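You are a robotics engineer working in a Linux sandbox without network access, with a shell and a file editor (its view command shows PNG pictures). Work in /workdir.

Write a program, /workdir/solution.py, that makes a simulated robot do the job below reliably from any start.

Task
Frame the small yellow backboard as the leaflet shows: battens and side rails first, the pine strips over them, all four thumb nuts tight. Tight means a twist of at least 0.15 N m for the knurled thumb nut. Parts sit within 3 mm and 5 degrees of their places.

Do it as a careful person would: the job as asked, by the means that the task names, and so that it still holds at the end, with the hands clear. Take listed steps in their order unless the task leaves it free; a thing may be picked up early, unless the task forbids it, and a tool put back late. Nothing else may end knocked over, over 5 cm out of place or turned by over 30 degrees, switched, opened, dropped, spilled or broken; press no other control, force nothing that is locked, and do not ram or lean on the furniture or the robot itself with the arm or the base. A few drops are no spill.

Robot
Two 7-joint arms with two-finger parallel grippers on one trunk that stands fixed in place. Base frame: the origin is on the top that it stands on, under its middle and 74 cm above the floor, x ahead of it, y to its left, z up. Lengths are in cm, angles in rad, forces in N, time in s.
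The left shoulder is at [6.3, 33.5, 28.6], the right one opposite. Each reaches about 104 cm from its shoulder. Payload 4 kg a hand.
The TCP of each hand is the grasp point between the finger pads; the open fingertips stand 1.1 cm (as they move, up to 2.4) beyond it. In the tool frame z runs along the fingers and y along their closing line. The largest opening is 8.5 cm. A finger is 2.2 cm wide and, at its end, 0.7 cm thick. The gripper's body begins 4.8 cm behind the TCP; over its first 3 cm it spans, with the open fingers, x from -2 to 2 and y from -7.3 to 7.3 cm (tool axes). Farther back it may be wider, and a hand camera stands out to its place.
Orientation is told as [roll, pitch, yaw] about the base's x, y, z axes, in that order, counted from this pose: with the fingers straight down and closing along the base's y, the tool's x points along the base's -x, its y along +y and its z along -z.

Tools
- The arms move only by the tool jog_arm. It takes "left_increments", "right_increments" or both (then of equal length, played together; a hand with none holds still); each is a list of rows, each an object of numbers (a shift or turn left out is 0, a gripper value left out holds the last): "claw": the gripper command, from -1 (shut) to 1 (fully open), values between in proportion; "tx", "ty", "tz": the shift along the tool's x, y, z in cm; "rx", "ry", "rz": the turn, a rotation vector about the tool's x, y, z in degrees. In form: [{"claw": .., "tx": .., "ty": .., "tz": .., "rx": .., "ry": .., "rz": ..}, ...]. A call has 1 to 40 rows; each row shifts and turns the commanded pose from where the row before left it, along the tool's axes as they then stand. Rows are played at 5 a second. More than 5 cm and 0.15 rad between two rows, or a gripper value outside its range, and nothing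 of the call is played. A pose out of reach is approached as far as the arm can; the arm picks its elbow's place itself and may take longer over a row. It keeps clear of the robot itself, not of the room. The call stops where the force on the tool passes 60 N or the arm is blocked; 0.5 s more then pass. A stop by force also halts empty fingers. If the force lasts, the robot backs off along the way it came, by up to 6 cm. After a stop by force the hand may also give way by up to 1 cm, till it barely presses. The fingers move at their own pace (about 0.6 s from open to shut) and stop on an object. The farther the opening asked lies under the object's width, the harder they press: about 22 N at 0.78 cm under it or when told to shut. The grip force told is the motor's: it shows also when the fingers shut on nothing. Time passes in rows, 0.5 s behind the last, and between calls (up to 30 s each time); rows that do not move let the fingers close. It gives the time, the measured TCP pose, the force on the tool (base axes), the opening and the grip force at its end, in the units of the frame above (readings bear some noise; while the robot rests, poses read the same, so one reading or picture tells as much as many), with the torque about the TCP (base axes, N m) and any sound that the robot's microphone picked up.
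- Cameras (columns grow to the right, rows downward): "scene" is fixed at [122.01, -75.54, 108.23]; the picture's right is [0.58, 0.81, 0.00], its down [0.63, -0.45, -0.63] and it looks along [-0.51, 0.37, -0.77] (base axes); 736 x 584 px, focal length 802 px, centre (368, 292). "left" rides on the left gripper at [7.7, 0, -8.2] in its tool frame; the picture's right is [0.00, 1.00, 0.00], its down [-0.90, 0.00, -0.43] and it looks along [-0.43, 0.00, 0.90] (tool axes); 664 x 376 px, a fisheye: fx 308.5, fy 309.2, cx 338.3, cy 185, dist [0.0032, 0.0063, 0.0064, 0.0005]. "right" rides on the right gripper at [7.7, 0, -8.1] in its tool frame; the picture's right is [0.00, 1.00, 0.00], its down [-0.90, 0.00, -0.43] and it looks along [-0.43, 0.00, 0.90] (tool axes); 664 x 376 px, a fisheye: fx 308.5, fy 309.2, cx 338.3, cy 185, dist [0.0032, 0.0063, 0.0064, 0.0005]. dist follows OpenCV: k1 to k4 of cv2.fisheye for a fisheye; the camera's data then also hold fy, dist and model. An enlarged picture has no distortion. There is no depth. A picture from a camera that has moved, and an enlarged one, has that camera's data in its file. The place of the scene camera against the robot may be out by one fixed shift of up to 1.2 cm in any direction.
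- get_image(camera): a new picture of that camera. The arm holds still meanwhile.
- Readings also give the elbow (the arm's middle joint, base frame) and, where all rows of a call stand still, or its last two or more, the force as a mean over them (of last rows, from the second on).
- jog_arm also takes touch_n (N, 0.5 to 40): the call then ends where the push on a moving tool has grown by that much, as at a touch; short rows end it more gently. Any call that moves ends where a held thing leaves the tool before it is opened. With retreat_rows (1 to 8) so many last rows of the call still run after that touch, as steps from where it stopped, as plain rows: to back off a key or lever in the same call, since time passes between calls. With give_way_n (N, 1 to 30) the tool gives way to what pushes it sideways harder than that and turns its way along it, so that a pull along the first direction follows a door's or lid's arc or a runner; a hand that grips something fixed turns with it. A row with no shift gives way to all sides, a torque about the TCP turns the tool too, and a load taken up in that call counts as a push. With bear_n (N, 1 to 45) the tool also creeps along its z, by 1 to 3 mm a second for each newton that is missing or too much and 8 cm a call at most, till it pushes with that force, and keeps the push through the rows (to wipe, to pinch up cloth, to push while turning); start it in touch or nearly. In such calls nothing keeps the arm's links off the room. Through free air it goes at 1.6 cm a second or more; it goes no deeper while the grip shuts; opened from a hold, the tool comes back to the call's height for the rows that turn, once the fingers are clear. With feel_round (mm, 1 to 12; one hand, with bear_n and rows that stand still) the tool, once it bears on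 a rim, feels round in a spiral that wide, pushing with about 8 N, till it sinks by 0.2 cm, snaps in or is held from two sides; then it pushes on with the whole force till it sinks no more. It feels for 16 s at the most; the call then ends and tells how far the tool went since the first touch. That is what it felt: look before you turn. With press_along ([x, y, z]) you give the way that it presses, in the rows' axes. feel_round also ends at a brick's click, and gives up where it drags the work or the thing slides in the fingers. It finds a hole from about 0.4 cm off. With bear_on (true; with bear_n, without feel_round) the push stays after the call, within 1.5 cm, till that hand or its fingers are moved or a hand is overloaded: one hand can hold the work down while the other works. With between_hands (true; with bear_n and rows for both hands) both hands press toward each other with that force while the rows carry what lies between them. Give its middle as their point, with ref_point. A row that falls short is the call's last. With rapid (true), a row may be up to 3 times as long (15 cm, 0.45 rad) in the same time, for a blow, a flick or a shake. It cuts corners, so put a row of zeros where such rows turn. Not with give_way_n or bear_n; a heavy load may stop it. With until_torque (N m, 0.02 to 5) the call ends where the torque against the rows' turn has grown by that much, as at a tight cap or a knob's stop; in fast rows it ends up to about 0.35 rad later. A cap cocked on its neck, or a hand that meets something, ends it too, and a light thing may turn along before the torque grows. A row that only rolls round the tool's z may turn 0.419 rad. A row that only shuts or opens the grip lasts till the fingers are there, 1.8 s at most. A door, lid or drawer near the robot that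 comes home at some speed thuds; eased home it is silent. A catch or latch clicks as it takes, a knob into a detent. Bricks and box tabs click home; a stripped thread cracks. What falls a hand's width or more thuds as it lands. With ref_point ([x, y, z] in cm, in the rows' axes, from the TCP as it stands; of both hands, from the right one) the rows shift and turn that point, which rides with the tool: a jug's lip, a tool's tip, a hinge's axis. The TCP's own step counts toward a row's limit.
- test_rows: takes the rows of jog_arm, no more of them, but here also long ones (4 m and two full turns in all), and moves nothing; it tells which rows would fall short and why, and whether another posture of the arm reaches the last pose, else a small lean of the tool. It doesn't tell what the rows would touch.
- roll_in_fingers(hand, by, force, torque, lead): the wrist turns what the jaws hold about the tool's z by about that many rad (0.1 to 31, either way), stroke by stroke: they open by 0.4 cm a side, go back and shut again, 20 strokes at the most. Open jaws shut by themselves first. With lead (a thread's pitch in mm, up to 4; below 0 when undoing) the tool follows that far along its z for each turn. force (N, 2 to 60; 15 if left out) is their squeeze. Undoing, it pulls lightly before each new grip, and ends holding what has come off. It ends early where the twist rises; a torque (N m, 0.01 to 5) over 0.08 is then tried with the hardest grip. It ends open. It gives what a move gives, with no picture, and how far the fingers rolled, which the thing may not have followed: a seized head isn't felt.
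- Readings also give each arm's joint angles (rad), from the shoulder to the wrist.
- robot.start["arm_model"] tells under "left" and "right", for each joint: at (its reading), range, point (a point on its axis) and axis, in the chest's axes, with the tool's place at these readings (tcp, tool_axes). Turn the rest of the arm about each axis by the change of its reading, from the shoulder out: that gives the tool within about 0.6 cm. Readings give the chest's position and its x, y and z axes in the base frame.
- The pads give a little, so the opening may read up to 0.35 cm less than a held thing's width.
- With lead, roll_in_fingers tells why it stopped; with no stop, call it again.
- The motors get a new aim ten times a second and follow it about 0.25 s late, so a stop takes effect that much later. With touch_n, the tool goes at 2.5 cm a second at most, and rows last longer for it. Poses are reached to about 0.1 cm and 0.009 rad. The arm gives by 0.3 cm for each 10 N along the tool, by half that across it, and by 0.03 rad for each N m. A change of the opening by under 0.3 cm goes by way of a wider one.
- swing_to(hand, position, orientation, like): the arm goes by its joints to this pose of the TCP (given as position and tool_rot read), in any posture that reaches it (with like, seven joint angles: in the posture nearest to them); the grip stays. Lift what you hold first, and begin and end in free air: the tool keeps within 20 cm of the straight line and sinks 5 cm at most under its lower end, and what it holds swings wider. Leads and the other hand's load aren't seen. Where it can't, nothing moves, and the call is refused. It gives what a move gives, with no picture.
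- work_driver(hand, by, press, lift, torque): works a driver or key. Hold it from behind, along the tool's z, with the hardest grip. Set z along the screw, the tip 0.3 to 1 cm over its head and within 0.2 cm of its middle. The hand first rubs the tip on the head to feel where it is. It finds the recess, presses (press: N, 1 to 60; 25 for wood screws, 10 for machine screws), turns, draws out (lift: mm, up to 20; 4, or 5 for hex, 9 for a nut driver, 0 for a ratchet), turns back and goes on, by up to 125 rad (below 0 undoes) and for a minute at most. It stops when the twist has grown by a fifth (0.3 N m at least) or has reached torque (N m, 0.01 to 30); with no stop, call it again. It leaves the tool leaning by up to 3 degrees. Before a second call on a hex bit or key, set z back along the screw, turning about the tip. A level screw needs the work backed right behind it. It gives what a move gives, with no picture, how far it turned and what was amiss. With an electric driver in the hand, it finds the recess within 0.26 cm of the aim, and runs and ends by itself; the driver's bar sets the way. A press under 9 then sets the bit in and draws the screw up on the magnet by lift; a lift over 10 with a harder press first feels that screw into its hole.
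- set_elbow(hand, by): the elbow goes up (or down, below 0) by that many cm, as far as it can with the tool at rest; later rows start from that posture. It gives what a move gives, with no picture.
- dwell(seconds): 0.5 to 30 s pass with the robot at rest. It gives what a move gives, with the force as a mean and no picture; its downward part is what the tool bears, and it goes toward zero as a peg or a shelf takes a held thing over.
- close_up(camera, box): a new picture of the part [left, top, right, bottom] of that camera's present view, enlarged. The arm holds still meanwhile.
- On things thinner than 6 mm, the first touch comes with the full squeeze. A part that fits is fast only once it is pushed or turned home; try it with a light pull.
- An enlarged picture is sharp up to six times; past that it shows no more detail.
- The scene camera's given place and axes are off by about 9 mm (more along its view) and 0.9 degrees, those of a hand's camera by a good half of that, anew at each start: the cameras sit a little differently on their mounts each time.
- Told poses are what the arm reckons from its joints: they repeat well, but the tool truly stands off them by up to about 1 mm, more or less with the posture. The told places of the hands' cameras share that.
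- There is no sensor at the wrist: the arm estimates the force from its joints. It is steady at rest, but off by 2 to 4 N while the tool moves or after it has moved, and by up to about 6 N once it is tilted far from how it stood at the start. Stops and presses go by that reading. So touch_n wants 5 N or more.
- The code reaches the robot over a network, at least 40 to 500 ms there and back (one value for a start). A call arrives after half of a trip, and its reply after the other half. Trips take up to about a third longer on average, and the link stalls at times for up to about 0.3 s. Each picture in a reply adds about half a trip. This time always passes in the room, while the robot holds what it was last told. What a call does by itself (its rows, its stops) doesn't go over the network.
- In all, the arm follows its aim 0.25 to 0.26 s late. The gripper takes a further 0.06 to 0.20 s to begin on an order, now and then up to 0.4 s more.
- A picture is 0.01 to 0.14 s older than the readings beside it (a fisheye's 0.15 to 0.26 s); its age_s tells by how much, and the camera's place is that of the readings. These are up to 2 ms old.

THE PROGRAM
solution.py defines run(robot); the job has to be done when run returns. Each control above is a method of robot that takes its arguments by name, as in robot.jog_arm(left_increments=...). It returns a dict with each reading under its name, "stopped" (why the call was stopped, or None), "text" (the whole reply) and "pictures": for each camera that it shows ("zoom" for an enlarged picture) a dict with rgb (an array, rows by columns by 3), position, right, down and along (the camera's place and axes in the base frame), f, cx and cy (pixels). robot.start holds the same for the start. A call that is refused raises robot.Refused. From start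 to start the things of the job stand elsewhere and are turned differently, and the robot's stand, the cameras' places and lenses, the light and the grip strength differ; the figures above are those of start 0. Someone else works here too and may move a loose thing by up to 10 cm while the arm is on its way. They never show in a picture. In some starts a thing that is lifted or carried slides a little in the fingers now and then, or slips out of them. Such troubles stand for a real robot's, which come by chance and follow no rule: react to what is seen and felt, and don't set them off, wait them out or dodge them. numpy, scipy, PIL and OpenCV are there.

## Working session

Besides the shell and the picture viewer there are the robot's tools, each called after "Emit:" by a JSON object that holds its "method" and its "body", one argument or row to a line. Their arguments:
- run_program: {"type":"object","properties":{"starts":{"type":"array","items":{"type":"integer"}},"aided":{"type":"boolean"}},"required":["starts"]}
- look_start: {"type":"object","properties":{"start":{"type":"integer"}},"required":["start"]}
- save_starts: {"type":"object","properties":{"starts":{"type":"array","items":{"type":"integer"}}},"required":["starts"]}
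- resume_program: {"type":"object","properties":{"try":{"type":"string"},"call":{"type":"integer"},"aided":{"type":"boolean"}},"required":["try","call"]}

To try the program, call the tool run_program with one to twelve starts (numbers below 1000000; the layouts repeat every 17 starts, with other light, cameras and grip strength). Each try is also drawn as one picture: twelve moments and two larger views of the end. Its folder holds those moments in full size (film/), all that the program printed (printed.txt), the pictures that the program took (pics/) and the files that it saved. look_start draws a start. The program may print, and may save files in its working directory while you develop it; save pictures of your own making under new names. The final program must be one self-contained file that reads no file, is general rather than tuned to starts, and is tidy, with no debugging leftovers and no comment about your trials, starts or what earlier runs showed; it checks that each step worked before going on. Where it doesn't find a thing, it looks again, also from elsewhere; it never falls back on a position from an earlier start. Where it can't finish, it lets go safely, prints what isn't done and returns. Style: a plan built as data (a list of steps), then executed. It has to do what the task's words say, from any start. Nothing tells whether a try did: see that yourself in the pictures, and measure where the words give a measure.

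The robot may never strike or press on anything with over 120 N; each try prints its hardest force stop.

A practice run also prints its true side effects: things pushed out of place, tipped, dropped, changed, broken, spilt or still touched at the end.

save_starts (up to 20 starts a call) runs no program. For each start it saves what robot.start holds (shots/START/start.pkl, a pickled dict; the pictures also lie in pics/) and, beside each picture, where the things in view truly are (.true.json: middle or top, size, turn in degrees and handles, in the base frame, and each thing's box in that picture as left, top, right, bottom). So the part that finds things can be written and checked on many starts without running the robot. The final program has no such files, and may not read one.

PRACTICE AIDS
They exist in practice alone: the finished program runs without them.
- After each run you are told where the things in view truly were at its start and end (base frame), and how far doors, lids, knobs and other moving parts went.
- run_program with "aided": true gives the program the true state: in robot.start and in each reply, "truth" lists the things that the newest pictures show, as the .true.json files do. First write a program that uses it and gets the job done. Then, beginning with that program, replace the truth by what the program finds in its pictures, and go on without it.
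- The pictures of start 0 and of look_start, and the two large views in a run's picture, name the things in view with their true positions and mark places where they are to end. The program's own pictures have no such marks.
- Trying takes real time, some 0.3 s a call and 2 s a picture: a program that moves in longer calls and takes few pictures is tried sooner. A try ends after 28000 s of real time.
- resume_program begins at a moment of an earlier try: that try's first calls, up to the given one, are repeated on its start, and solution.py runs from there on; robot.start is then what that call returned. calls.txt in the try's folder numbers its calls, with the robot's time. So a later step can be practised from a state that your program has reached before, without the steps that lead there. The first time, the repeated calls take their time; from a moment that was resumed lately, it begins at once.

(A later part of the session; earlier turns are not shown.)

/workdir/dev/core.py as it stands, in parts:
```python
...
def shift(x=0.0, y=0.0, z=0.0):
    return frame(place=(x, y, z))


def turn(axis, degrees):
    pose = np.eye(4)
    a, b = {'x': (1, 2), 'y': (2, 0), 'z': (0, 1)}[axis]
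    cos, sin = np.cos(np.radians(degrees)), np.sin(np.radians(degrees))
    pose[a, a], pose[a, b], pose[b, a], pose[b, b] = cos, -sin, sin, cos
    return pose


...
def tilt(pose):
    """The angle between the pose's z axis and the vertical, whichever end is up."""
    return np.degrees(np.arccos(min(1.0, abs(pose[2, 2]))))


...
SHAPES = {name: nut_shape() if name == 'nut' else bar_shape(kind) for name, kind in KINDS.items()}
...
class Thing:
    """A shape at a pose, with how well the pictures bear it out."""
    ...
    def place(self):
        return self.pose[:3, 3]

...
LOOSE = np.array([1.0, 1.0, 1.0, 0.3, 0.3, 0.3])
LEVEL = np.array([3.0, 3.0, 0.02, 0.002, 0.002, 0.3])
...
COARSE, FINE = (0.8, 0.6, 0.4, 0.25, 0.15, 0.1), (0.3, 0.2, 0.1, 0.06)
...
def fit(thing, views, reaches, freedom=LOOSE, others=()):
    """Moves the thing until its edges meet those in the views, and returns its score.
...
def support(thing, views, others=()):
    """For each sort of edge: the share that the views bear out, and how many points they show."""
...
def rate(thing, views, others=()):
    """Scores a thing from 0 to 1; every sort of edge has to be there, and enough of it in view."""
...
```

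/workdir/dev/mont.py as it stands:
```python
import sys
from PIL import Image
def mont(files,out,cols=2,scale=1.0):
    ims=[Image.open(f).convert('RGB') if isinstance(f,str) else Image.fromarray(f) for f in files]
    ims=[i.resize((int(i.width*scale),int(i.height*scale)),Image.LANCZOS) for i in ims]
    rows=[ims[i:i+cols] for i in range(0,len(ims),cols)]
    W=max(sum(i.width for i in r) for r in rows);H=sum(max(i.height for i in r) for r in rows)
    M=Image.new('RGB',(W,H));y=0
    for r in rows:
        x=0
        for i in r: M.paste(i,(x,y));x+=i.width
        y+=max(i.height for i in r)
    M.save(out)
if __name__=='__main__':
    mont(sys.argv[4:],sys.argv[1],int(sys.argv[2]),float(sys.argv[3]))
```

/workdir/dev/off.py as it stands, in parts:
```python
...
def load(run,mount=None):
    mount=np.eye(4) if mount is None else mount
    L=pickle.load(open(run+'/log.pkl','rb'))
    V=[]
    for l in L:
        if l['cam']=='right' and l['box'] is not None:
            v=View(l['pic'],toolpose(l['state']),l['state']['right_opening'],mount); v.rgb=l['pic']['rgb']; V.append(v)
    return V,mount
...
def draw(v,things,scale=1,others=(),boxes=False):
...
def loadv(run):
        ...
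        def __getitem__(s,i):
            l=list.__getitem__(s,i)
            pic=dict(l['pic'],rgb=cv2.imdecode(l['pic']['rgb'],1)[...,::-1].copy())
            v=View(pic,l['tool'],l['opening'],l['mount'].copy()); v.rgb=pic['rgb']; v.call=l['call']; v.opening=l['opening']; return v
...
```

```bash
cd /workdir; sed -n 332,452p runs/013_start57/out.txt | grep -v -E "PIC|jog_1  |search  missing \[\]|held before" | sed -E 's/stopped in row ([0-9]+) \(right hand\): the force on the tool changed.*/TOUCH\1/; s/^   //; s/\/[0-9]+ / /; s/\{.hand.*\}//' | cut -c1-260 | sed -n '14,200p'
```

```text
#246 jog_16  [37.59,-3.3,9.57] yaw170.3 l-1.2 r-0.1 d45 F[0.,-1.,-1.] Mz-0.06 o2.33 q[0.6,0.6,-0.2,1.8,0.2,0.7,-1.1] t428 
 held [0.,0.03,2.01] rot[-0.3,1.2,-14.7] s0.91 handy=True
 line_up [39.32,-3.72,7.48] yaw170.1 l-1.3 r-0.2 d46 vs board [39.32,-3.71,7.48] s0.56
#249 jog_5  [39.25,-3.78,9.05] yaw169.8 l-1.2 r-0.2 d46 F[0.,-1.,0.] Mz-0.08 o2.33 q[0.6,0.6,-0.2,1.8,0.2,0.7,-1.] t432 
#250 jog_2  [39.39,-3.76,9.06] yaw170.3 l-1.2 r-0.2 d46 F[1.,-1.,-1.] Mz-0.08 o2.33 q[0.6,0.6,-0.2,1.8,0.2,0.8,-1.] t433 
#251 jog_2  [39.28,-3.65,8.98] yaw170.4 l-1.2 r-0.2 d46 F[0.,0.,-1.] Mz0.03 o2.33 q[0.6,0.6,-0.2,1.8,0.2,0.8,-1.] t434 
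#252 jog_2  [39.41,-3.69,9.] yaw169.8 l-1.2 r-0.2 d46 F[1.,-1.,0.] Mz0.04 o2.33 q[0.6,0.6,-0.2,1.8,0.2,0.7,-1.] t435 
#253 jog_2  [39.27,-3.75,9.05] yaw169.8 l-1.6 r-0.4 d46 F[0.,0.,-1.] Mz-0.02 o2.33 q[0.6,0.6,-0.2,1.8,0.1,0.8,-1.] t436 
#254 jog_2  [39.3,-3.77,9.01] yaw170.3 l-1.2 r-0.2 d46 F[0.,0.,-1.] Mz0.05 o2.33 q[0.6,0.6,-0.2,1.8,0.2,0.7,-1.] t438 
#255 jog_6 {'bear_n': 5.0} [39.28,-3.74,8.02] yaw170.3 l-1.2 r-0.2 d46 F[-1.,-1.,5.] Mz0.05 o2.33 q[0.6,0.6,-0.2,1.8,0.2,0.7,-1.] t440 
#256 roll {'by': 31, 'force': 15, 'torque': 0.28, 'lead': 1.0} [39.2,-3.73,7.8] yaw10.0 l0.9 r1.4 d45 F[0.,0.,-1.] Mz-0.12 o3.51 q[1.2,0.7,0.8,1.9,-0.7,0.9,-3.] t499 fingers rolled: 15.359 | strokes: 6
#258 roll {'by': 31, 'force': 15, 'torque': 0.28, 'lead': 1.0} [39.27,-3.7,7.43] yaw9.7 l0.4 r0.2 d46 F[1.,-1.,-1.] Mz-0.05 o3.51 q[1.3,0.8,0.8,1.9,-0.7,0.9,-3.] t571 fingers rolled: 15.708 | strokes: 6
#260 roll {'by': 31, 'force': 15, 'torque': 0.28, 'lead': 1.0} [39.17,-3.68,7.65] yaw181.5 l0.6 r0.2 d45 F[0.,0.,0.] Mz-0.02 o3.55 q[0.8,0.6,0.1,1.8,0.,0.7,-0.7] t621 fingers rolled: 7.208 | strokes: 5 | stopped: the twist at the wrist rose to the torque asked
#261 jog_2  [39.17,-3.68,7.65] yaw181.5 l0.6 r0.2 d45 F[0.,0.,0.] Mz-0.03 o3.96 q[0.8,0.6,0.1,1.8,0.,0.7,-0.7] t622 
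#262 jog_4  [39.15,-3.71,11.72] yaw181.5 l0.7 r0.2 d46 F[0.,1.,-1.] Mz-0.17 o3.96 q[0.8,0.5,0.1,1.8,0.,0.8,-0.7] t624 
#263 jog_8  [53.41,-12.5,26.62] yaw181.7 l0.1 r0.1 d59 F[0.,0.,0.] Mz-0.15 o8.47 q[0.5,0.5,0.1,1.3,0.,1.3,-0.3] t626 
 overlook backboard[51.95,-12.56,1.8] h-0.2 T0 s0.81
#266 jog_8  [37.66,-3.39,11.93] yaw170.0 l-0.0 r-0.1 d46 F[1.,0.,1.] Mz0.10 o8.47 q[0.8,0.5,0.1,1.8,-0.1,0.8,-0.9] t630 
 SIGHT nut[39.15,-3.69,5.35] h-0.2 T1 s0.92 gap-0.04 err[-0.03,0.03,-0.07,0.,-0.03,0.]
=== STEP 9 fit nut attempt 0 after call 268
 grasp nut[54.75,-32.13,1.49] h7.1 T0 s0.87 -> c0.0 [54.75,-32.13,3.54] yaw135.0 l0.0 r0.0 d49 o4.3 skew0 x-0.0
#270 jog_10  [54.73,-32.14,16.45] yaw135.2 l-0.2 r-0.2 d52 F[0.,2.,0.] Mz0.03 o8.47 q[0.2,0.6,0.3,1.6,-0.2,1.,-0.6] t635 
 recheck nut[54.78,-32.13,1.47] h7.8 T0 s0.90
 grasp nut[54.78,-32.13,1.47] h7.8 T0 s0.90 -> c0.0 [54.78,-32.13,3.52] yaw135.0 l-0.0 r-0.0 d49 o4.3 skew0 x0.0
#274 jog_4  [54.77,-32.13,6.53] yaw134.7 l-0.0 r0.2 d50 F[0.,0.,-1.] Mz0.01 o4.33 q[0.2,0.7,0.2,1.7,-0.2,0.8,-0.6] t638 
#275 jog_8 {'touch_n': 9.0} [54.76,-32.1,3.48] yaw135.3 l-0.0 r0.2 d49 F[0.,-1.,0.] Mz0.03 o4.33 q[0.2,0.8,0.2,1.7,-0.2,0.7,-0.6] t640 
#276 jog_2  [54.76,-32.15,3.56] yaw135.3 l0.1 r0.2 d49 F[1.,0.,0.] Mz-0.04 o2.33 q[0.2,0.8,0.2,1.7,-0.2,0.7,-0.6] t642 
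#277 jog_7  [54.78,-32.12,4.74] yaw135.3 l0.1 r0.2 d49 F[1.,1.,-2.] Mz-0.14 o2.33 q[0.2,0.7,0.2,1.7,-0.2,0.7,-0.6] t644 
#278 jog_4  [54.75,-32.16,6.55] yaw135.3 l0.1 r0.2 d50 F[1.,0.,-1.] Mz-0.14 o2.33 q[0.2,0.7,0.2,1.7,-0.2,0.8,-0.6] t646 
 held [0.06,0.03,2.02] rot[-0.2,1.5,-52.4] s0.94 handy=True
#281 jog_17  [63.26,-3.08,9.66] yaw157.0 l-1.5 r0.4 d66 F[1.,0.,0.] Mz-0.10 o2.33 q[0.5,1.,0.2,0.9,-0.2,1.3,-0.8] t651 
 held [0.08,0.01,2.25] rot[-0.8,1.7,-52.4] s0.95 handy=True
 line_up [64.8,-3.76,7.64] yaw157.4 l-1.8 r0.1 d67 vs board [64.78,-3.79,7.64] s0.51
#284 jog_5  [64.82,-3.87,9.17] yaw157.5 l-1.9 r0.3 d67 F[0.,0.,-1.] Mz0.00 o2.33 q[0.5,1.,0.2,0.8,-0.2,1.3,-0.8] t655 
#285 jog_2  [64.78,-3.73,9.19] yaw157.5 l-1.8 r-0.2 d67 F[1.,0.,0.] Mz-0.03 o2.33 q[0.5,1.,0.2,0.8,-0.2,1.3,-0.8] t656 
#286 jog_6 {'bear_n': 5.0} [64.8,-3.75,8.28] yaw157.5 l-1.7 r-0.2 d67 F[1.,-2.,4.] Mz0.17 o2.33 q[0.5,1.,0.2,0.9,-0.2,1.3,-0.8] t658 
#287 roll {'by': 3, 'force': 15, 'torque': 0.28, 'lead': 1.0} [64.79,-3.73,8.21] yaw105.5 l-1.4 r1.0 d67 F[1.,0.,-2.] Mz0.04 o3.55 q[0.6,1.1,0.3,0.9,-0.3,1.3,-1.6] t675 fingers rolled: 3.002 | strokes: 3
#288 jog_2  [64.79,-3.73,8.22] yaw105.5 l-1.4 r1.0 d67 F[1.,0.,-1.] Mz0.04 o3.89 q[0.6,1.1,0.3,0.9,-0.3,1.3,-1.6] t676 
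#289 jog_4  [64.87,-3.78,12.25] yaw105.4 l-1.4 r1.0 d68 F[1.,0.,-1.] Mz-0.16 o3.89 q[0.6,1.,0.3,0.8,-0.3,1.4,-1.6] t678 
#290 jog_7  [52.23,-13.77,26.67] yaw105.4 l0.1 r-0.0 d58 F[0.,1.,0.] Mz-0.09 o8.51 q[0.6,0.5,0.4,1.4,-0.2,1.3,-1.5] t680 
 overlook backboard[51.92,-12.55,1.81] h-0.1 T0 s0.80
#293 jog_9  [63.4,-3.1,11.87] yaw155.0 l0.1 r-0.1 d66 F[1.,1.,-1.] Mz0.00 o8.51 q[0.5,1.,0.1,0.9,-0.1,1.3,-0.9] t684 
 SIGHT nut[64.72,-3.72,5.86] h-0.1 T1 s0.88 gap0.47 err[-0.01,0.05,0.46,-0.01,-0.01,0.]
=== STEP 10 fit nut attempt 0 after call 295
 grasp nut[36.65,-35.67,0.63] h4.0 T0 s0.87 -> c0.0 [36.65,-35.67,2.68] yaw120.0 l0.0 r0.0 d31 o4.3 skew0 x0.0
#297 jog_13  [36.57,-35.69,15.74] yaw119.9 l-0.3 r-0.0 d36 F[1.,-1.,-1.] Mz-0.03 o8.51 q[0.2,0.2,0.3,2.2,-0.1,0.8,-0.8] t689 
 recheck nut[36.67,-35.67,0.6] h3.8 T0 s0.94
 grasp nut[36.67,-35.67,0.6] h3.8 T0 s0.94 -> c0.0 [36.67,-35.67,2.65] yaw120.0 l-0.0 r-0.0 d31 o4.3 skew0 x0.0
#301 jog_4  [36.71,-35.67,5.7] yaw120.0 l0.1 r0.1 d32 F[-1.,0.,0.] Mz0.12 o4.33 q[0.1,0.5,0.2,2.3,-0.3,0.4,-0.7] t692 
#302 jog_8 {'touch_n': 9.0} [36.7,-35.7,2.62] yaw120.0 l0.1 r0.0 d31 F[0.,0.,0.] Mz0.08 o4.33 q[0.,0.6,0.2,2.3,-0.3,0.3,-0.6] t695 
#303 jog_2  [36.71,-35.69,2.63] yaw120.0 l0.1 r0.0 d31 F[0.,0.,0.] Mz0.07 o2.48 q[0.,0.6,0.2,2.3,-0.3,0.3,-0.6] t696 
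#304 jog_7  [36.67,-35.68,3.8] yaw120.0 l0.1 r0.0 d31 F[1.,0.,-2.] Mz-0.06 o2.48 q[0.1,0.5,0.2,2.3,-0.3,0.3,-0.6] t698 
#305 jog_4  [36.73,-35.71,5.65] yaw120.0 l0.1 r0.0 d32 F[0.,-1.,-1.] Mz-0.08 o2.48 q[0.1,0.5,0.2,2.3,-0.3,0.4,-0.7] t700 
 held [-0.01,-0.01,2.01] rot[0.5,1.3,-63.8] s0.90 handy=True
#308 jog_12  [37.59,-20.39,9.59] yaw150.9 l-0.7 r0.9 d37 F[1.,0.,0.] Mz0.07 o2.48 q[0.5,0.4,0.1,2.1,-0.1,0.6,-0.8] t705 
 held [-0.02,0.05,1.98] rot[0.8,1.7,-63.8] s0.95 handy=True
 line_up [39.2,-21.25,7.4] yaw151.1 l-0.9 r1.5 d37 vs board [39.2,-21.26,7.4] s0.41
#311 jog_5  [39.22,-21.26,8.98] yaw151.3 l-0.8 r1.4 d38 F[0.,0.,0.] Mz0.22 o2.48 q[0.4,0.5,0.1,2.1,-0.1,0.6,-0.7] t708 
#312 jog_6 {'bear_n': 5.0} [39.23,-21.28,8.] yaw151.3 l-0.8 r1.4 d38 F[1.,0.,3.] Mz0.11 o2.48 q[0.4,0.5,0.1,2.1,-0.1,0.6,-0.7] t710 
#313 roll {'by': 3, 'force': 15, 'torque': 0.28, 'lead': 1.0} [39.2,-21.27,7.78] yaw339.3 l1.2 r-1.3 d38 F[1.,1.,0.] Mz0.05 o3.74 q[1.,0.7,1.,2.1,-0.8,0.8,-3.] t719 fingers rolled: 3.002 | strokes: 2
#314 jog_2  [39.2,-21.27,7.78] yaw339.3 l1.2 r-1.3 d38 F[0.,0.,0.] Mz0.05 o3.96 q[1.,0.7,1.,2.1,-0.8,0.8,-3.] t720 
#315 jog_4  [39.11,-21.26,11.8] yaw339.3 l1.2 r-1.2 d39 F[0.,0.,-1.] Mz-0.26 o3.96 q[1.2,0.7,1.3,2.1,-0.8,1.,-3.] t722 
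#316 jog_10  [44.24,-17.43,17.64] yaw316.2 l0.5 r-0.9 d46 F[0.,0.,0.] Mz0.04 o8.51 q[1.1,1.4,2.1,1.8,-1.2,2.1,-3.1] t724 
#317 jog_7  [44.25,-17.41,17.65] yaw316.2 l0.6 r-0.8 d46 F[0.,0.,0.] Mz0.01 o8.51 q[1.1,1.4,2.1,1.8,-1.2,2.1,-3.1] t725 
 !! overlook the arm fell short
 !! sight the arm fell short
 !! carry_out the arm fell short
=== STEP 10 fit nut attempt 1 after call 317
#318 jog_7  [44.26,-17.48,17.76] yaw315.6 l0.6 r-0.8 d46 F[-1.,0.,0.] Mz-0.11 o8.51 q[1.1,1.4,2.1,1.8,-1.2,2.1,-3.1] t726 
#319 jog_7  [44.35,-17.54,17.87] yaw315.7 l0.6 r-0.8 d47 F[0.,0.,-1.] Mz-0.10 o8.51 q[1.1,1.4,2.1,1.8,-1.2,2.1,-3.1] t727 
 !! overlook the arm fell short
```

```bash
cd /workdir; cat > dev/lq.sh <<'E'
#!/bin/bash
# compact log with joints: dev/lq.sh run from to
sed -n "${2:-1},${3:-9999}p" runs/$1/out.txt | grep -v -E "PIC|jog_1  |search  missing \[\]|held before|^  [a-z]" | sed -E 's/ Mz[-0-9.]+//; s/stopped in row ([0-9]+) \(right hand\): the force on the tool changed.*/TOUCH\1/; s/^   //; s/\/[0-9]+ / /; s/\{.position.*\}//; s/stops so far: [0-9]+//' | cut -c1-${W:-200}
E
chmod +x dev/lq.sh; dev/lq.sh 013_start60 236 460
```

```text
=== STEP 6 fit long strip attempt 0 after call 159
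 grasp long strip[11.39,-14.81,1.39] h79.8 T15 s0.84 -> c4.8 [11.32,-14.29,3.81] yaw249.8 l-15.5 r5.3 d28 o4.4 skew-8 x0.2
#161 jog_39  [11.44,-11.28,16.3] yaw249.5 l-15.9 r5.5 d36 F[0.,-2.,1.] o8.51 q[1.5,0.2,0.1,2.2,0.,1.,-0.2] t296 
 recheck long strip[11.39,-14.81,1.39] h79.8 T15 s0.00
 search long strip[11.46,-14.01,2.7] h-100.1 T6 s0.58 missing []
 grasp long strip[11.46,-14.01,2.7] h-100.1 T6 s0.58 -> c2.8 [11.42,-13.57,5.03] yaw258.9 l-14.3 r2.9 d28 o4.2 skew0 x0.2
#165 jog_2  [11.29,-13.53,8.03] yaw259.2 l-14.0 r2.8 d29 F[0.,0.,-1.] o4.22 q[1.4,0.4,0.1,2.4,0.1,0.6,0.] t302 
#166 jog_8 {'touch_n': 9.0} [11.4,-13.59,4.97] yaw258.6 l-14.2 r2.8 d28 F[0.,0.,0.] o4.22 q[1.4,0.5,0.1,2.4,0.,0.5,0.] t305 
#167 jog_2  [11.39,-13.59,5.] yaw258.8 l-14.2 r2.8 d28 F[0.,-1.,0.] o0.00 q[1.4,0.5,0.1,2.4,0.,0.5,0.] t306 
 !! pick the fingers missed the long strip
 !! carry_out the fingers missed the long strip
=== STEP 6 fit long strip attempt 1 after call 167
#168 jog_2  [11.39,-13.59,5.] yaw258.8 l-14.2 r2.8 d28 F[0.,-1.,0.] o3.40 q[1.4,0.5,0.1,2.4,0.,0.5,0.] t308 
#169 jog_6  [11.15,-13.49,10.01] yaw258.8 l-14.1 r2.7 d30 F[-1.,-1.,-1.] o3.40 q[1.4,0.3,0.1,2.4,0.,0.7,0.] t310 
#170 jog_14  [52.32,-11.08,26.72] yaw259.0 l-0.5 r0.2 d59 F[-1.,0.,1.] o8.51 q[0.6,0.5,0.2,1.3,-0.1,1.3,1.] t314 
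 overlook backboard[52.05,-12.44,1.79] h-0.2 T0 s0.82
 SIGHT none
#173 jog_25  [53.94,-23.53,26.71] yaw75.0 l-0.1 r0.0 d57 F[-2.,2.,0.] o8.51 q[0.8,0.6,1.,1.4,-0.5,1.4,-1.6] t321 
#176 jog_14  [26.54,-20.92,33.8] yaw164.7 l0.1 r0.1 d43 F[1.,1.,-1.] o8.51 q[1.4,-0.3,0.7,1.9,0.2,1.4,-1.] t326 
#179 jog_14  [20.,-18.37,30.84] yaw255.0 l0.1 r0.0 d39 F[0.,-2.,4.] o8.51 q[1.9,-0.4,0.7,2.1,0.3,1.4,0.] t332 
#182 jog_10  [49.99,-17.28,24.71] yaw255.3 l0.1 r-0.4 d54 F[-1.,0.,0.] o8.51 q[2.8,-0.6,2.1,1.5,0.5,1.3,0.5] t337 
#185 jog_14  [52.07,-22.4,30.54] yaw165.0 l10.0 r-0.1 d54 F[-1.,0.,1.] o8.51 q[2.8,-0.4,2.3,1.6,0.4,1.2,-0.8] t343 
#188 jog_9  [81.02,-21.76,29.5] yaw174.9 l21.8 r-0.1 d71 F[-1.,-1.,2.] o8.51 q[3.1,-1.1,1.8,0.5,1.3,1.5,-0.5] t348 
#191 jog_10  [79.03,-29.1,26.91] yaw129.3 l24.5 r-1.7 d71 F[-2.,-1.,3.] o8.51 q[3.1,-1.2,1.7,0.6,1.7,1.7,-1.3] t352 
#192 jog_2  [78.89,-29.14,26.79] yaw128.4 l24.4 r-1.6 d71 F[-2.,-2.,3.] o8.51 q[3.1,-1.2,1.7,0.6,1.7,1.7,-1.3] t353 
 search long strip[92.9,-25.16,1.42] h51.2 T5 s0.83; long strip[11.33,-14.82,1.35] h80.1 T15 s0.86; nut[62.97,-33.59,1.08] h0.1 T46 s0.90; nut[27.69,-28.94,1.47] h0.1 T0 s0.91; nut[46.75,-34.13,1.27] 
SURVEY mount[0.188,0.288,-0.389,-0.004,0.001,-0.003] backboard[52.03,-12.45,1.8] h-0.2 T0 s0.80 work board[51.99,-16.96,0.87] h0.1 T0 s0.61
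#195 jog_9  [52.01,-26.14,30.1] yaw90.2 l0.2 r0.1 d57 F[0.,-1.,-1.] o8.51 q[2.5,-0.9,1.5,1.4,0.9,1.7,-2.4] t365 
#196 swin  [52.05,-26.01,29.98] yaw89.9 l-0.0 r0.1 d57 F[-2.,-2.,-2.] o8.51 q[0.1,0.4,0.,1.4,0.,1.4,-1.7] t372 
 grasp long strip[11.33,-14.82,1.35] h80.1 T15 s0.86 -> c4.7 [11.26,-14.3,3.77] yaw250.0 l-15.7 r5.3 d28 o4.4 skew-8 x0.2
#198 jog_32  [11.19,-11.27,16.19] yaw250.1 l-15.8 r5.5 d36 F[0.,0.,2.] o8.51 q[0.8,0.3,-0.7,2.2,0.3,1.1,-0.5] t380 
 recheck long strip[11.33,-14.82,1.35] h80.1 T15 s0.00
 search long strip[11.43,-14.05,2.67] h79.9 T6 s0.56 missing []
 grasp long strip[11.43,-14.05,2.67] h79.9 T6 s0.56 -> c2.8 [11.39,-13.6,5.01] yaw258.9 l-14.4 r3.1 d28 o4.2 skew0 x0.2
#202 jog_2  [11.27,-13.59,8.] yaw259.0 l-14.5 r3.1 d29 F[0.,0.,1.] o4.22 q[0.9,0.5,-0.6,2.4,0.5,0.7,-0.6] t387 
#203 jog_7 {'touch_n': 9.0} [11.36,-13.62,5.04] yaw259.0 l-14.6 r3.1 d29 F[0.,-1.,1.] o4.22 q[1.,0.6,-0.6,2.4,0.6,0.6,-0.6] t389 
#204 jog_2  [11.41,-13.57,5.06] yaw258.6 l-14.5 r3.1 d29 F[0.,-2.,2.] o0.00 q[1.,0.6,-0.6,2.4,0.6,0.6,-0.6] t391 
 !! pick the fingers missed the long strip
 !! carry_out the fingers missed the long strip
=== STEP 6 fit long strip attempt 2 after call 204
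#205 jog_2  [11.41,-13.57,5.06] yaw258.6 l-14.5 r3.1 d29 F[0.,-2.,2.] o3.40 q[1.,0.6,-0.6,2.4,0.6,0.6,-0.6] t392 
#206 jog_6  [11.11,-13.57,10.07] yaw258.6 l-14.4 r3.2 d30 F[1.,-2.,1.] o3.40 q[0.8,0.4,-0.7,2.3,0.4,0.8,-0.5] t394 
#207 jog_14  [52.32,-11.15,26.47] yaw258.7 l-0.1 r-0.4 d59 F[0.,0.,-1.] o8.51 q[0.1,0.6,-0.7,1.3,0.4,1.4,0.6] t398 
 overlook backboard[52.07,-12.44,1.8] h-0.2 T0 s0.83
 SIGHT none
#210 jog_22  [53.,-17.5,26.72] yaw105.1 l-0.1 r-0.4 d57 F[0.,1.,0.] o8.51 q[0.3,0.5,-0.1,1.4,0.,1.3,-1.6] t405 
#213 jog_14  [29.51,-18.92,33.9] yaw194.8 l-0.1 r0.2 d46 F[1.,0.,2.] o8.51 q[0.2,-0.1,-0.3,1.8,0.,1.4,-0.2] t410 
#216 jog_14  [27.01,-12.47,30.84] yaw285.0 l-0.0 r-0.2 d44 F[1.,0.,2.] o8.51 q[0.4,0.,-0.4,1.9,0.,1.3,1.1] t416 
#219 jog_10  [56.99,-11.4,24.92] yaw284.9 l0.3 r0.1 d62 F[0.,1.,0.] o8.51 q[0.3,0.6,-0.3,1.2,0.2,1.4,1.3] t421 
#222 jog_14  [55.06,-19.61,30.55] yaw195.3 l10.3 r0.0 d56 F[0.,1.,2.] o8.51 q[0.3,0.4,0.1,1.4,0.,1.2,0.] t426 
#225 jog_9  [82.24,-18.14,29.63] yaw204.5 l21.8 r-0.1 d73 F[-1.,1.,0.] o8.51 q[0.2,1.,0.,0.3,-0.1,1.5,0.3] t431 
#228 jog_10  [80.12,-25.02,26.39] yaw145.3 l25.4 r0.1 d70 F[-1.,0.,2.] o8.51 q[0.3,0.9,0.3,0.6,0.,1.3,-0.8] t436 
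 search long strip[92.98,-25.14,1.42] h51.3 T5 s0.87; long strip[11.38,-14.85,1.38] h80.0 T15 s0.82; nut[27.71,-28.95,1.48] h0.1 T0 s0.90; nut[46.77,-34.09,1.26] h3.9 T89 s0.80; nut[62.99,-33.61,1.07]
SURVEY mount[0.188,0.288,-0.389,-0.004,0.001,-0.003] backboard[52.06,-12.46,1.8] h-0.2 T0 s0.79 work board[51.99,-16.96,0.87] h0.1 T0 s0.61
 grasp long strip[11.38,-14.85,1.38] h80.0 T15 s0.82 -> c4.6 [11.32,-14.33,3.8] yaw250.0 l-15.5 r5.3 d28 o4.4 skew-8 x0.2
#232 jog_36  [21.36,-4.22,37.36] yaw224.0 l-14.8 r-5.7 d55 F[1.,-2.,0.] o8.51 q[0.9,0.2,-0.1,1.5,-0.1,1.7,-0.2] t455  | stopped in row 26 (left hand): the arm was blocked (hand on the other arm); the 
 !! pick stopped in row 26 (left hand): the arm was blocked (hand on the other arm); the commanded pose is now the measured one
 !! carry_out stopped in row 26 (left hand): the arm was blocked (hand on the other arm); the commanded pose is now the measured one
=== STEP 6 fit long strip attempt 3 after call 232
#233 jog_10  [53.73,-10.67,27.99] yaw225.8 l1.3 r1.8 d60 F[-1.,0.,0.] o8.51 q[0.5,0.5,0.,1.2,0.,1.3,0.4] t458 
 overlook backboard[52.03,-12.44,1.8] h-0.2 T0 s0.81
 SIGHT none
#237 jog_21  [50.89,-23.48,26.77] yaw74.7 l-0.2 r-0.1 d54 F[-1.,0.,-1.] o8.51 q[0.6,0.4,0.6,1.5,-0.3,1.3,-1.8] t466 
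#240 jog_14  [23.53,-21.07,33.79] yaw164.9 l0.1 r0.2 d42 F[2.,-1.,-1.] o8.51 q[1.,-0.3,0.3,2.,0.1,1.4,-1.] t471 
#243 jog_14  [16.98,-18.35,30.83] yaw255.0 l0.1 r0.0 d38 F[0.,-1.,0.] o8.51 q[1.4,-0.3,0.3,2.1,0.1,1.4,0.2] t476 
#246 jog_10  [47.06,-17.46,24.74] yaw255.0 l-0.1 r-0.3 d52 F[0.,0.,0.] o8.51 q[0.9,0.4,0.8,1.6,-0.3,1.2,1.3] t481 
#249 jog_14  [49.1,-22.41,30.56] yaw164.9 l10.1 r-0.3 d51 F[-1.,0.,1.] o8.51 q[1.2,0.4,1.3,1.6,-0.4,1.2,-0.1] t486 
#252 jog_9  [77.9,-21.61,29.54] yaw175.1 l22.0 r0.0 d68 F[-1.,0.,2.] o8.51 q[0.5,0.9,1.,0.8,-0.7,1.3,0.] t491 
#255 jog_10  [75.5,-29.86,26.35] yaw114.6 l25.1 r-0.0 d71 F[0.,1.,0.] o8.51 q[0.5,1.1,1.3,0.6,-0.7,1.6,-1.] t495 
 search long strip[92.89,-25.14,1.49] h51.2 T5 s0.83; long strip[11.38,-14.83,1.36] h80.0 T15 s0.87; nut[62.99,-33.61,1.08] h-0.2 T46 s0.89; nut[27.73,-28.95,1.45] h0.3 T0 s0.92; nut[46.76,-34.16,1.27
SURVEY mount[0.188,0.288,-0.389,-0.004,0.001,-0.003] backboard[52.06,-12.47,1.8] h-0.2 T0 s0.81 work board[51.99,-16.96,0.87] h0.1 T0 s0.61
#258 jog_8  [51.97,-26.01,29.9] yaw90.1 l0.2 r0.0 d57 F[-1.,-1.,1.] o8.51 q[0.9,0.7,1.4,1.4,-0.7,1.6,-1.1] t508 
#259 swin  [52.01,-26.01,30.01] yaw90.1 l-0.0 r0.2 d57 F[-1.,2.,-1.] o8.51 q[0.1,0.4,0.,1.4,0.,1.4,-1.7] t513 
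 grasp long strip[11.38,-14.83,1.36] h80.0 T15 s0.87 -> c4.7 [11.31,-14.3,3.78] yaw249.9 l-15.6 r5.5 d28 o4.4 skew-8 x0.2
#261 jog_32  [11.39,-11.15,16.15] yaw249.8 l-15.7 r5.5 d36 F[1.,0.,2.] o8.51 q[0.8,0.3,-0.7,2.2,0.3,1.,-0.5] t521 
 recheck long strip[11.48,-14.06,2.62] h79.9 T6 s0.60
 grasp long strip[11.48,-14.06,2.62] h79.9 T6 s0.60 -> c2.8 [11.41,-13.59,4.95] yaw258.6 l-14.7 r3.9 d29 o4.2 skew0 x0.2
#265 jog_3  [11.16,-13.57,8.] yaw258.4 l-14.6 r4.1 d29 F[0.,-2.,1.] o4.22 q[0.9,0.5,-0.6,2.4,0.5,0.7,-0.6] t524 
#266 jog_8 {'touch_n': 9.0} [11.47,-13.56,4.96] yaw258.9 l-14.7 r4.0 d29 F[1.,0.,2.] o4.22 q[1.,0.6,-0.6,2.4,0.6,0.6,-0.7] t527 
#267 jog_2  [11.45,-13.58,4.93] yaw259.0 l-15.1 r3.7 d29 F[0.,-1.,1.] o0.00 q[1.,0.6,-0.6,2.4,0.6,0.6,-0.7] t529 
 !! pick the fingers missed the long strip
 !! carry_out the fingers missed the long strip
=== STEP 6 fit long strip attempt 4 after call 267
#268 jog_2  [11.45,-13.57,4.93] yaw259.0 l-15.1 r3.7 d29 F[-1.,-1.,2.] o3.40 q[1.,0.6,-0.6,2.4,0.6,0.6,-0.7] t531 
#269 jog_6  [11.18,-13.58,9.96] yaw258.9 l-14.9 r3.8 d30 F[1.,0.,2.] o3.40 q[0.9,0.4,-0.7,2.3,0.4,0.8,-0.5] t533 
#270 jog_14  [52.29,-11.25,26.46] yaw258.9 l-0.0 r-0.3 d59 F[0.,-1.,0.] o8.51 q[0.,0.6,-0.7,1.3,0.4,1.4,0.6] t536 
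 overlook backboard[52.04,-12.45,1.78] h-0.2 T0 s0.83
 SIGHT none
#273 jog_22  [49.97,-17.57,26.71] yaw105.0 l-0.0 r0.0 d55 F[1.,0.,0.] o8.51 q[0.3,0.4,-0.1,1.5,0.,1.3,-1.7] t544 
#276 jog_14  [26.5,-19.02,33.83] yaw195.2 l0.2 r0.1 d44 F[0.,0.,0.] o8.51 q[0.2,-0.1,-0.3,1.9,0.,1.4,-0.3] t549 
#279 jog_14  [24.02,-12.42,30.83] yaw284.7 l0.1 r-0.1 d43 F[1.,-1.,0.] o8.51 q[0.5,-0.1,-0.4,1.9,0.,1.3,1.] t554 
#282 jog_10  [54.02,-11.56,24.74] yaw285.0 l0.2 r-0.2 d59 F[-1.,0.,2.] o8.51 q[0.3,0.6,-0.2,1.3,0.1,1.3,1.3] t558 
#285 jog_14  [52.01,-19.56,30.6] yaw194.8 l10.0 r-0.0 d54 F[-1.,-1.,0.] o8.51 q[0.3,0.3,0.1,1.5,0.,1.1,0.] t564 
#288 jog_9  [81.3,-17.76,29.59] yaw204.8 l22.1 r0.0 d72 F[-1.,0.,2.] o8.51 q[0.2,1.,0.,0.4,-0.1,1.4,0.3] t568 
#291 jog_10  [77.16,-24.99,26.41] yaw145.1 l25.0 r-0.4 d67 F[-1.,-1.,3.] o8.51 q[0.4,0.8,0.4,0.8,0.,1.2,-0.8] t573 
 search long strip[92.94,-25.16,1.41] h51.3 T5 s0.86; long strip[11.39,-14.84,1.37] h80.0 T15 s0.87; nut[27.73,-28.95,1.46] h1.9 T0 s0.90; nut[46.78,-34.1,1.26] h3.7 T89 s0.76; nut[70.97,-36.14,0.64] 
SURVEY mount[0.188,0.288,-0.389,-0.004,0.001,-0.003] backboard[52.07,-12.46,1.81] h-0.2 T0 s0.80 work board[51.99,-16.96,0.87] h0.1 T0 s0.61
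#294 test right hand would fall short: row 6, 7, 8, 9, 10, 11 (row 6: the arm would meet the other arm; short by 6.0 cm and 0.157 rad; another posture of the arm reaches the last pose)
#295 test right hand would fall short: row 6, 7, 8, 9, 10, 11 (row 6: the arm would meet the other arm; short by 7.9 cm and 0.209 rad; another posture of the arm reaches the last pose)
#296 test right hand would fall short: row 6, 7, 8, 9, 10, 11 (row 6: the arm would meet the other arm; short by 3.4 cm and 0.087 rad; another posture of the arm reaches the last pose)
#297 test right hand would fall short: row 6, 7, 8, 9, 10, 11 (row 6: the arm would meet the other arm; short by 6.9 cm and 0.175 rad; another posture of the arm reaches the last pose)
#298 test right hand would fall short: row 6, 7, 8, 9, 10, 11 (row 6: the arm would meet the other arm; short by 4.6 cm and 0.122 rad; another posture of the arm reaches the last pose)
#299 test right hand would fall short: row 6, 7, 8, 9, 10, 11 (row 6: the arm would meet the other arm; short by 5.7 cm and 0.157 rad; another posture of the arm reaches the last pose)
 grasp long strip[11.39,-14.84,1.37] h80.0 T15 s0.87 -> c5.3 [11.2,-13.84,3.07] yaw53.2 l53.4 r-25.6 d47 o4.4 skew-5 x-1.0
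#301 jog_40  [15.57,21.41,40.45] yaw321.7 l43.4 r-21.1 d69 F[18.,24.,-2.] o8.51 q[0.8,0.8,-0.6,0.7,-0.4,1.8,1.3] t595 
#302 jog_14  [13.04,27.41,24.91] yaw316.7 l34.6 r-37.4 d73 F[3.,0.,-1.] o8.51 q[1.1,1.3,-0.8,0.2,-0.1,2.1,1.1] t598 the left upper arm leant on something, up to 370 N | hardest press of base, trunk or
 !! pick stopped in row 4 (right hand): the arm was blocked (forearm on the other arm); the commanded pose is now the measured one
 !! carry_out stopped in row 4 (right hand): the arm was blocked (forearm on the other arm); the commanded pose is now the measured one
=== STEP 6 fit long strip attempt 5 after call 302
#303 jog_20  [12.77,25.08,30.89] yaw315.4 l34.8 r-38.4 d73 F[9.,11.,-21.] o8.28 q[1.,1.2,-1.,0.3,0.1,2.,1.] t601 the left upper arm leant on something, up to 66 N | hardest press of base, trunk or arm
#304 jog_15  [12.96,24.99,31.03] yaw315.4 l34.4 r-38.4 d73 F[6.,14.,-20.] o8.28 q[1.,1.2,-1.,0.3,0.1,2.1,1.] t602 hardest press of base, trunk or arm so far: 348 N | 
 !! overlook the arm fell short
 !! sight the arm fell short
 !! carry_out the arm fell short
=== STEP 6 fit long strip attempt 6 after call 304
#305 jog_18  [12.99,24.99,31.01] yaw315.2 l34.3 r-38.4 d73 F[6.,15.,-19.] o8.28 q[1.,1.2,-1.,0.3,0.1,2.1,1.] t603 hardest press of base, trunk or arm so far: 348 N | 
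#306 jog_15  [13.,24.99,31.01] yaw315.2 l34.3 r-38.4 d73 F[6.,14.,-19.] o8.28 q[1.,1.2,-1.,0.3,0.1,2.1,1.] t604 hardest press of base, trunk or arm so far: 348 N | 
 !! overlook the arm fell short
 !! sight the arm fell short
 !! carry_out the arm fell short
#307 jog_36  [13.,24.99,31.02] yaw315.2 l34.3 r-38.4 d73 F[6.,15.,-19.] o8.28 q[1.,1.2,-1.,0.3,0.1,2.1,1.] t605 hardest press of base, trunk or arm so far: 348 N | 
```

View /workdir/runs/013_start60/film.png

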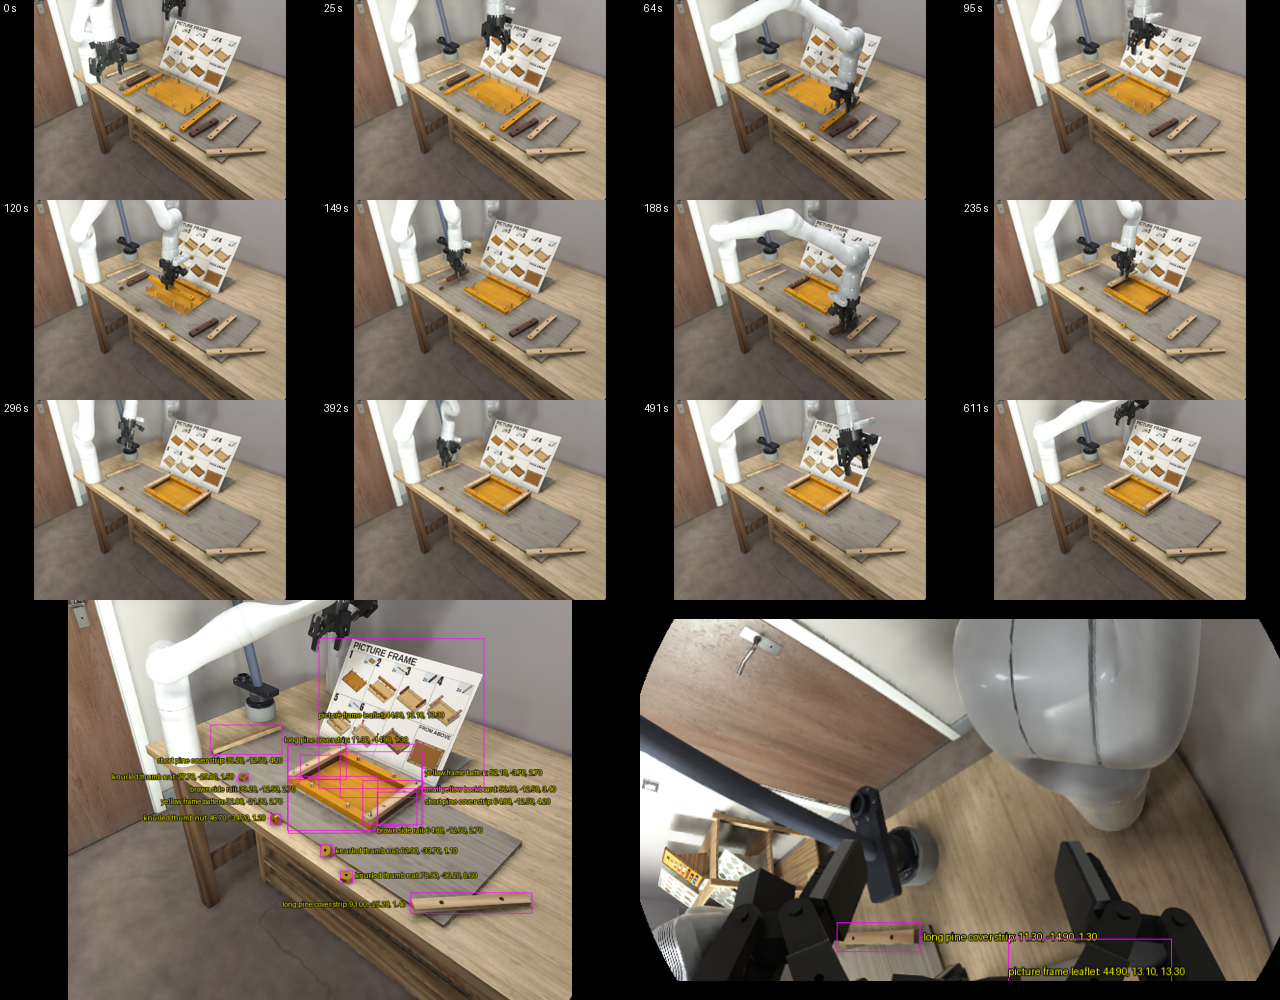

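```bash
cd /workdir; for s in 53 58; do echo "## $s"; grep -B2 -E "left the tool" runs/013_start$s/out.txt | grep -v -E "PIC|held before" | sed -E 's/ Mz[-0-9.]+//; s/^   //; s/\/[0-9]+ / /;s/ q\[[^]]*\]//; s/the commanded pose.*//' | cut -c1-190; grep -E "^===|!! c|SIGHT|PRESS|set down" runs/013_start$s/out.txt | cut -c1-130 | awk '{printf "%s | ", $0} /===/{print ""}' | sed -E 's/=== STEP//g; s/after call/#/g; s/attempt /a/g; s/ err\[[^]]*\]?//g' | cut -c1-330 | head -24; done
```

```text
## 53
 held [0.07,-0.02,1.68] rot[0.,0.1,0.] s0.92 handy=True
#88 jog_26  [33.76,-14.6,8.61] yaw195.1 l0.1 r-0.5 d35 F[-1.,0.,1.] o0.00 t136 stopped in row 13 (right hand): the held thing left the tool; 
--
#196 jog_7  [81.63,-16.88,4.92] yaw90.3 l-0.1 r-9.8 d72 F[-2.,1.,-2.] o2.49 t298 
#197 jog_4  [81.62,-16.88,6.77] yaw90.3 l-0.1 r-9.9 d73 F[-2.,-1.,-2.] o0.00 t299 
#198 jog_1  [81.6,-16.86,6.7] yaw90.3 l-0.1 r-9.8 d73 F[-1.,-1.,-1.] o0.00 t300 stopped in row 1 (right hand): the held thing left the tool; 
--
 held [0.03,-0.05,2.48] rot[-0.4,-0.3,-0.3] s0.85 handy=True
#237 jog_14  [61.17,-12.47,11.29] yaw90.3 l0.5 r-0.6 d60 F[-2.,1.,0.] o0.00 t356 stopped in row 14 (right hand): the held thing left the tool; 
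 0 fit batten a0 # 3 | 
 SIGHT batten[51.99,-3.55,2.64] h0.4 T2 s0.92 gap-0.01 |  1 fit batten a0 # 49 | 
 SIGHT batten[52.01,-21.19,2.63] h-0.1 T0 s0.92 gap0.04 |  2 fit side rail a0 # 74 | 
 !! carry_out the part slipped out of the fingers |  2 fit side rail a1 # 88 | 
 SIGHT none |  SIGHT side rail[39.22,-12.52,2.8] h90.3 T1 s0.87 gap0.17 |  3 fit side rail a0 # 139 | 
 SIGHT side rail[64.8,-12.42,2.83] h90.5 T1 s0.86 gap0.16 |  4 fit short strip a0 # 165 | 
 SIGHT short strip[39.2,-12.58,4.13] h90.0 T1 s0.90 gap-0.03 |  5 fit short strip a0 # 187 | 
 !! carry_out the part slipped out of the fingers |  5 fit short strip a1 # 198 | 
 SIGHT none |  !! carry_out the part slipped out of the fingers |  5 fit short strip a2 # 237 | 
 SIGHT none |  !! carry_out no short strip can be taken |  5 fit short strip a3 # 263 | 
 SIGHT none |  !! carry_out no short strip can be taken |  5 fit short strip a4 # 289 | 
 SIGHT none |  !! carry_out no short strip can be taken |  5 fit short strip a5 # 313 | 
 SIGHT none |  !! carry_out no short strip can be taken |  5 fit short strip a6 # 339 | 
 SIGHT none |  !! carry_out no short strip can be taken | 
## 58
 held [0.03,-0.05,1.81] rot[0.2,0.7,-0.1] s0.93 handy=True
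#60 jog_17  [51.97,-17.74,9.69] yaw180.0 l-1.1 r0.1 d50 F[0.,0.,1.] o0.00 t99 stopped in row 17 (right hand): the held thing left the tool; 
--
 held [-0.04,-0.06,1.86] rot[0.2,0.3,0.] s0.94 handy=True
#129 jog_26  [38.09,-13.44,9.31] yaw142.2 l-0.2 r-0.2 d39 F[1.,0.,0.] o0.00 t198 stopped in row 20 (right hand): the held thing left the tool; 
--
 held [-0.14,-0.02,3.58] rot[-0.1,-60.2,-0.2] UNSEEN handy=False
#314 jog_11  [72.62,-21.54,6.12] yaw255.4 l60.0 r0.1 d62 F[0.,-2.,2.] o0.00 t475 stops so far: 1
#315 jog_8 {'touch_n': 6.0} [72.61,-21.52,6.08] yaw255.3 l60.0 r0.0 d62 F[1.,-4.,2.] o0.00 t475 stops so far: 1 | stopped in row 1 (right hand): the held thing left the tool; 
--
 held [0.13,-0.03,2.07] rot[-1.6,1.4,34.5] s0.93 handy=True
#515 jog_16  [52.54,-23.62,8.95] yaw114.7 l-0.8 r-0.7 d49 F[2.,-2.,0.] o0.00 t986 stops so far: 1 | stopped in row 11 (right hand): the held thing left the tool; 
 0 fit batten a0 # 3 | 
 SIGHT batten[52.04,-3.66,2.67] h-0.3 T2 s0.89 gap-0.01 |  1 fit batten a0 # 47 | 
 !! carry_out the part slipped out of the fingers |  1 fit batten a1 # 60 | 
 SIGHT none |  SIGHT batten[51.84,-21.33,2.66] h-0.4 T1 s0.89 gap0.03 |  2 fit side rail a0 # 115 | 
 !! carry_out the part slipped out of the fingers |  2 fit side rail a1 # 129 | 
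 SIGHT none |  SIGHT side rail[39.14,-12.44,2.83] h89.6 T1 s0.77 gap0.10 |  3 fit side rail a0 # 180 | 
 SIGHT side rail[64.81,-12.72,2.63] h90.5 T3 s0.76 gap0.24 |  4 fit short strip a0 # 204 | 
 SIGHT short strip[39.14,-12.49,4.21] h89.6 T1 s0.89 gap-0.08 |  5 fit short strip a0 # 226 | 
 SIGHT short strip[64.73,-12.68,4.21] h89.5 T1 s0.84 gap0.01 |  6 fit long strip a0 # 248 | 
 !! carry_out stopped in row 24 (right hand): the arm was blocked (hand on the other arm); the commanded pose is now the measured  |  6 fit long strip a1 # 250 | 
 SIGHT none |  SIGHT long strip[52.02,-3.8,4.25] h-0.5 T1 s0.86 gap0.13 |  7 fit long strip a0 # 300 | 
 !! carry_out the part slipped out of the fingers |  7 fit long strip a1 # 315 | 
 SIGHT none |  SIGHT long strip[51.86,-21.3,4.22] h-0.3 T1 s0.91 gap0.08 |  8 fit nut a0 # 366 | 
 SIGHT nut[38.81,-4.13,5.39] h3.3 T1 s0.87 gap-0.01 |  9 fit nut a0 # 404 | 
 SIGHT nut[64.32,-2.62,5.91] h3.3 T1 s0.90 gap0.54 |  10 fit nut a0 # 435 | 
 set down nut[47.91,-30.5,1.5] h33.1 T0 s0.89 |  SIGHT nut[39.83,-21.74,6.01] h3.4 T0 s0.87 gap0.60 |  11 fit nut a0 # 482 | 
 set down nut[35.93,-28.95,1.5] h41.1 T0 s0.88 |  !! carry_out the part slipped out of the fingers |  11 fit nut a1 # 515 | 
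 SIGHT none |  SIGHT nut[65.31,-20.22,5.92] h3.3 T1 s0.88 gap0.56 |  12 tighten nut a0 # 576 | 
 SIGHT nut[38.77,-4.15,5.4] h3.3 T2 s0.87 gap0.02 |  SIGHT nut[38.74,-4.19,5.41] h3.3 T2 s0.84 gap0.03 |  SIGHT nut[38.73,-4.19,5.41] h3.2 T1 s0.86 gap0.01 | 
```

```bash
cd /workdir; cat > /tmp/a.py <<'E'
import sys; sys.path.insert(0,'/workdir/dev')
from off import *
V=loadv('013_start60')
i=[k for k in range(len(V)) if list.__getitem__(V,k)['call']==163][0]; v=V[i]
ims=[]
for r in (15,-15):
  for mode in (0,1):
    n=Thing('long strip',SHAPES['long strip'],shift(11.39,-14.81,1.39)@turn('z',79.8)@turn('x',r))
    s0=rate(n,[v])
    fit(n,[v],COARSE if mode else FINE,LOOSE*(1,1,1,.4,.4,1)); print(r,mode,round(s0,2),n.place.round(2),round(tilt(n.pose),1),round(n.score,2),support(n,[v]))
    ims.append(draw(v,[n]))
mont(ims,'/tmp/m.png',4,.55)
E
python3 /tmp/a.py
```

```text
15 0 0.2 [ 11.23 -14.74   1.34] 18.3 0.4 (array([0.65523845, 0.29125262, 0.28394498, 0.        ]), array([113.,  11.,  32.,   0.]))
15 1 0.2 [ 11.34 -14.23   2.44] 7.3 0.51 (array([0.91943149, 0.361344  , 0.34428975, 0.        ]), array([74.,  7., 32.,  0.]))
-15 0 0.31 [ 11.4  -14.25   2.4 ] 5.3 0.55 (array([0.91655489, 0.40604639, 0.3881731 , 0.        ]), array([74.,  7., 32.,  0.]))
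-15 1 0.31 [ 11.41 -14.26   2.37] 5.8 0.56 (array([0.91004119, 0.41105151, 0.42283018, 0.        ]), array([74.,  7., 32.,  0.]))
```

View /tmp/m.png

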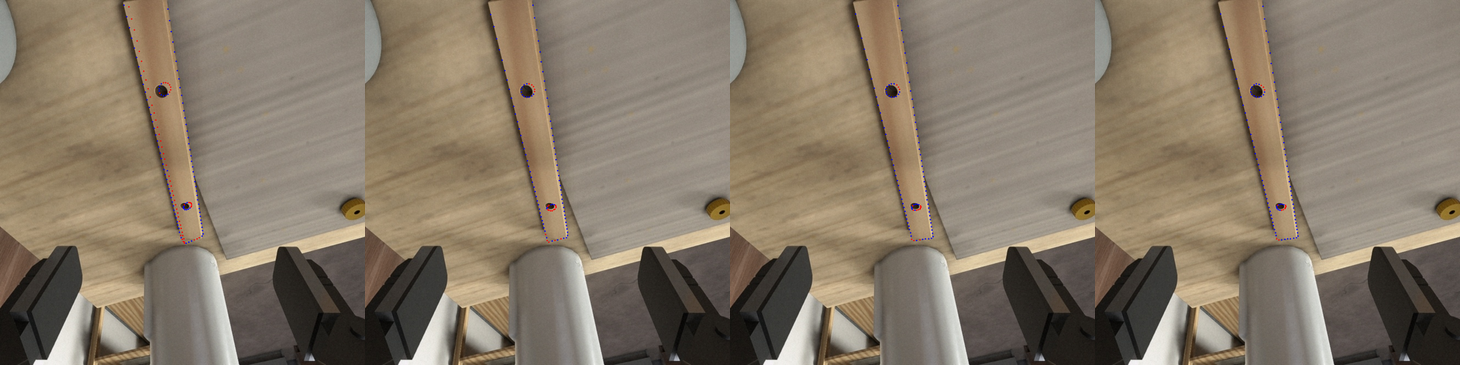

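```bash
cd /workdir; cat > /tmp/a.py <<'E'
import sys; sys.path.insert(0,'/workdir/dev')
from off import *
V=loadv('013_start60')
st=pickle.load(open('runs/013_start60/state159.pkl','rb'))
P=[p for k,p,s in st['loose'] if k=='long strip' and p[0,3]<20][0]
i=[k for k in range(len(V)) if list.__getitem__(V,k)['call']==163][0]; v=V[i]
ims=[]
n=Thing('long strip',SHAPES['long strip'],P); print(rate(n,[v])); ims.append(draw(v,[n]))
for R in (FINE,COARSE):
    n=Thing('long strip',SHAPES['long strip'],P)
    fit(n,[v],R,LEVEL); print(n.place.round(2),round(tilt(n.pose),1),round(n.score,2),support(n,[v]))
    ims.append(draw(v,[n]))
    fit(n,[v],FINE[2:],LOOSE*(1,1,1,.4,.4,1)); print(n.place.round(2),round(tilt(n.pose),1),round(n.score,2),support(n,[v]))
mont([im[0:480,200:420] for im in ims],'/tmp/m.png',4,1.6)
E
python3 /tmp/a.py
```

```text
0.47698888910919884
[ 11.26 -14.77   1.35] 15.2 0.85 (array([0.91688711, 0.66521833, 0.92250132, 0.        ]), array([112.,  11.,  32.,   0.]))
[ 11.24 -14.83   1.25] 14.6 0.85 (array([0.91849189, 0.6626253 , 0.93354267, 0.        ]), array([112.,  11.,  32.,   0.]))
[ 11.26 -14.77   1.35] 15.2 0.85 (array([0.91598683, 0.66600651, 0.92360259, 0.        ]), array([112.,  11.,  32.,   0.]))
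[ 11.24 -14.83   1.25] 14.6 0.85 (array([0.91852022, 0.66775015, 0.9335491 , 0.        ]), array([112.,  11.,  32.,   0.]))
```

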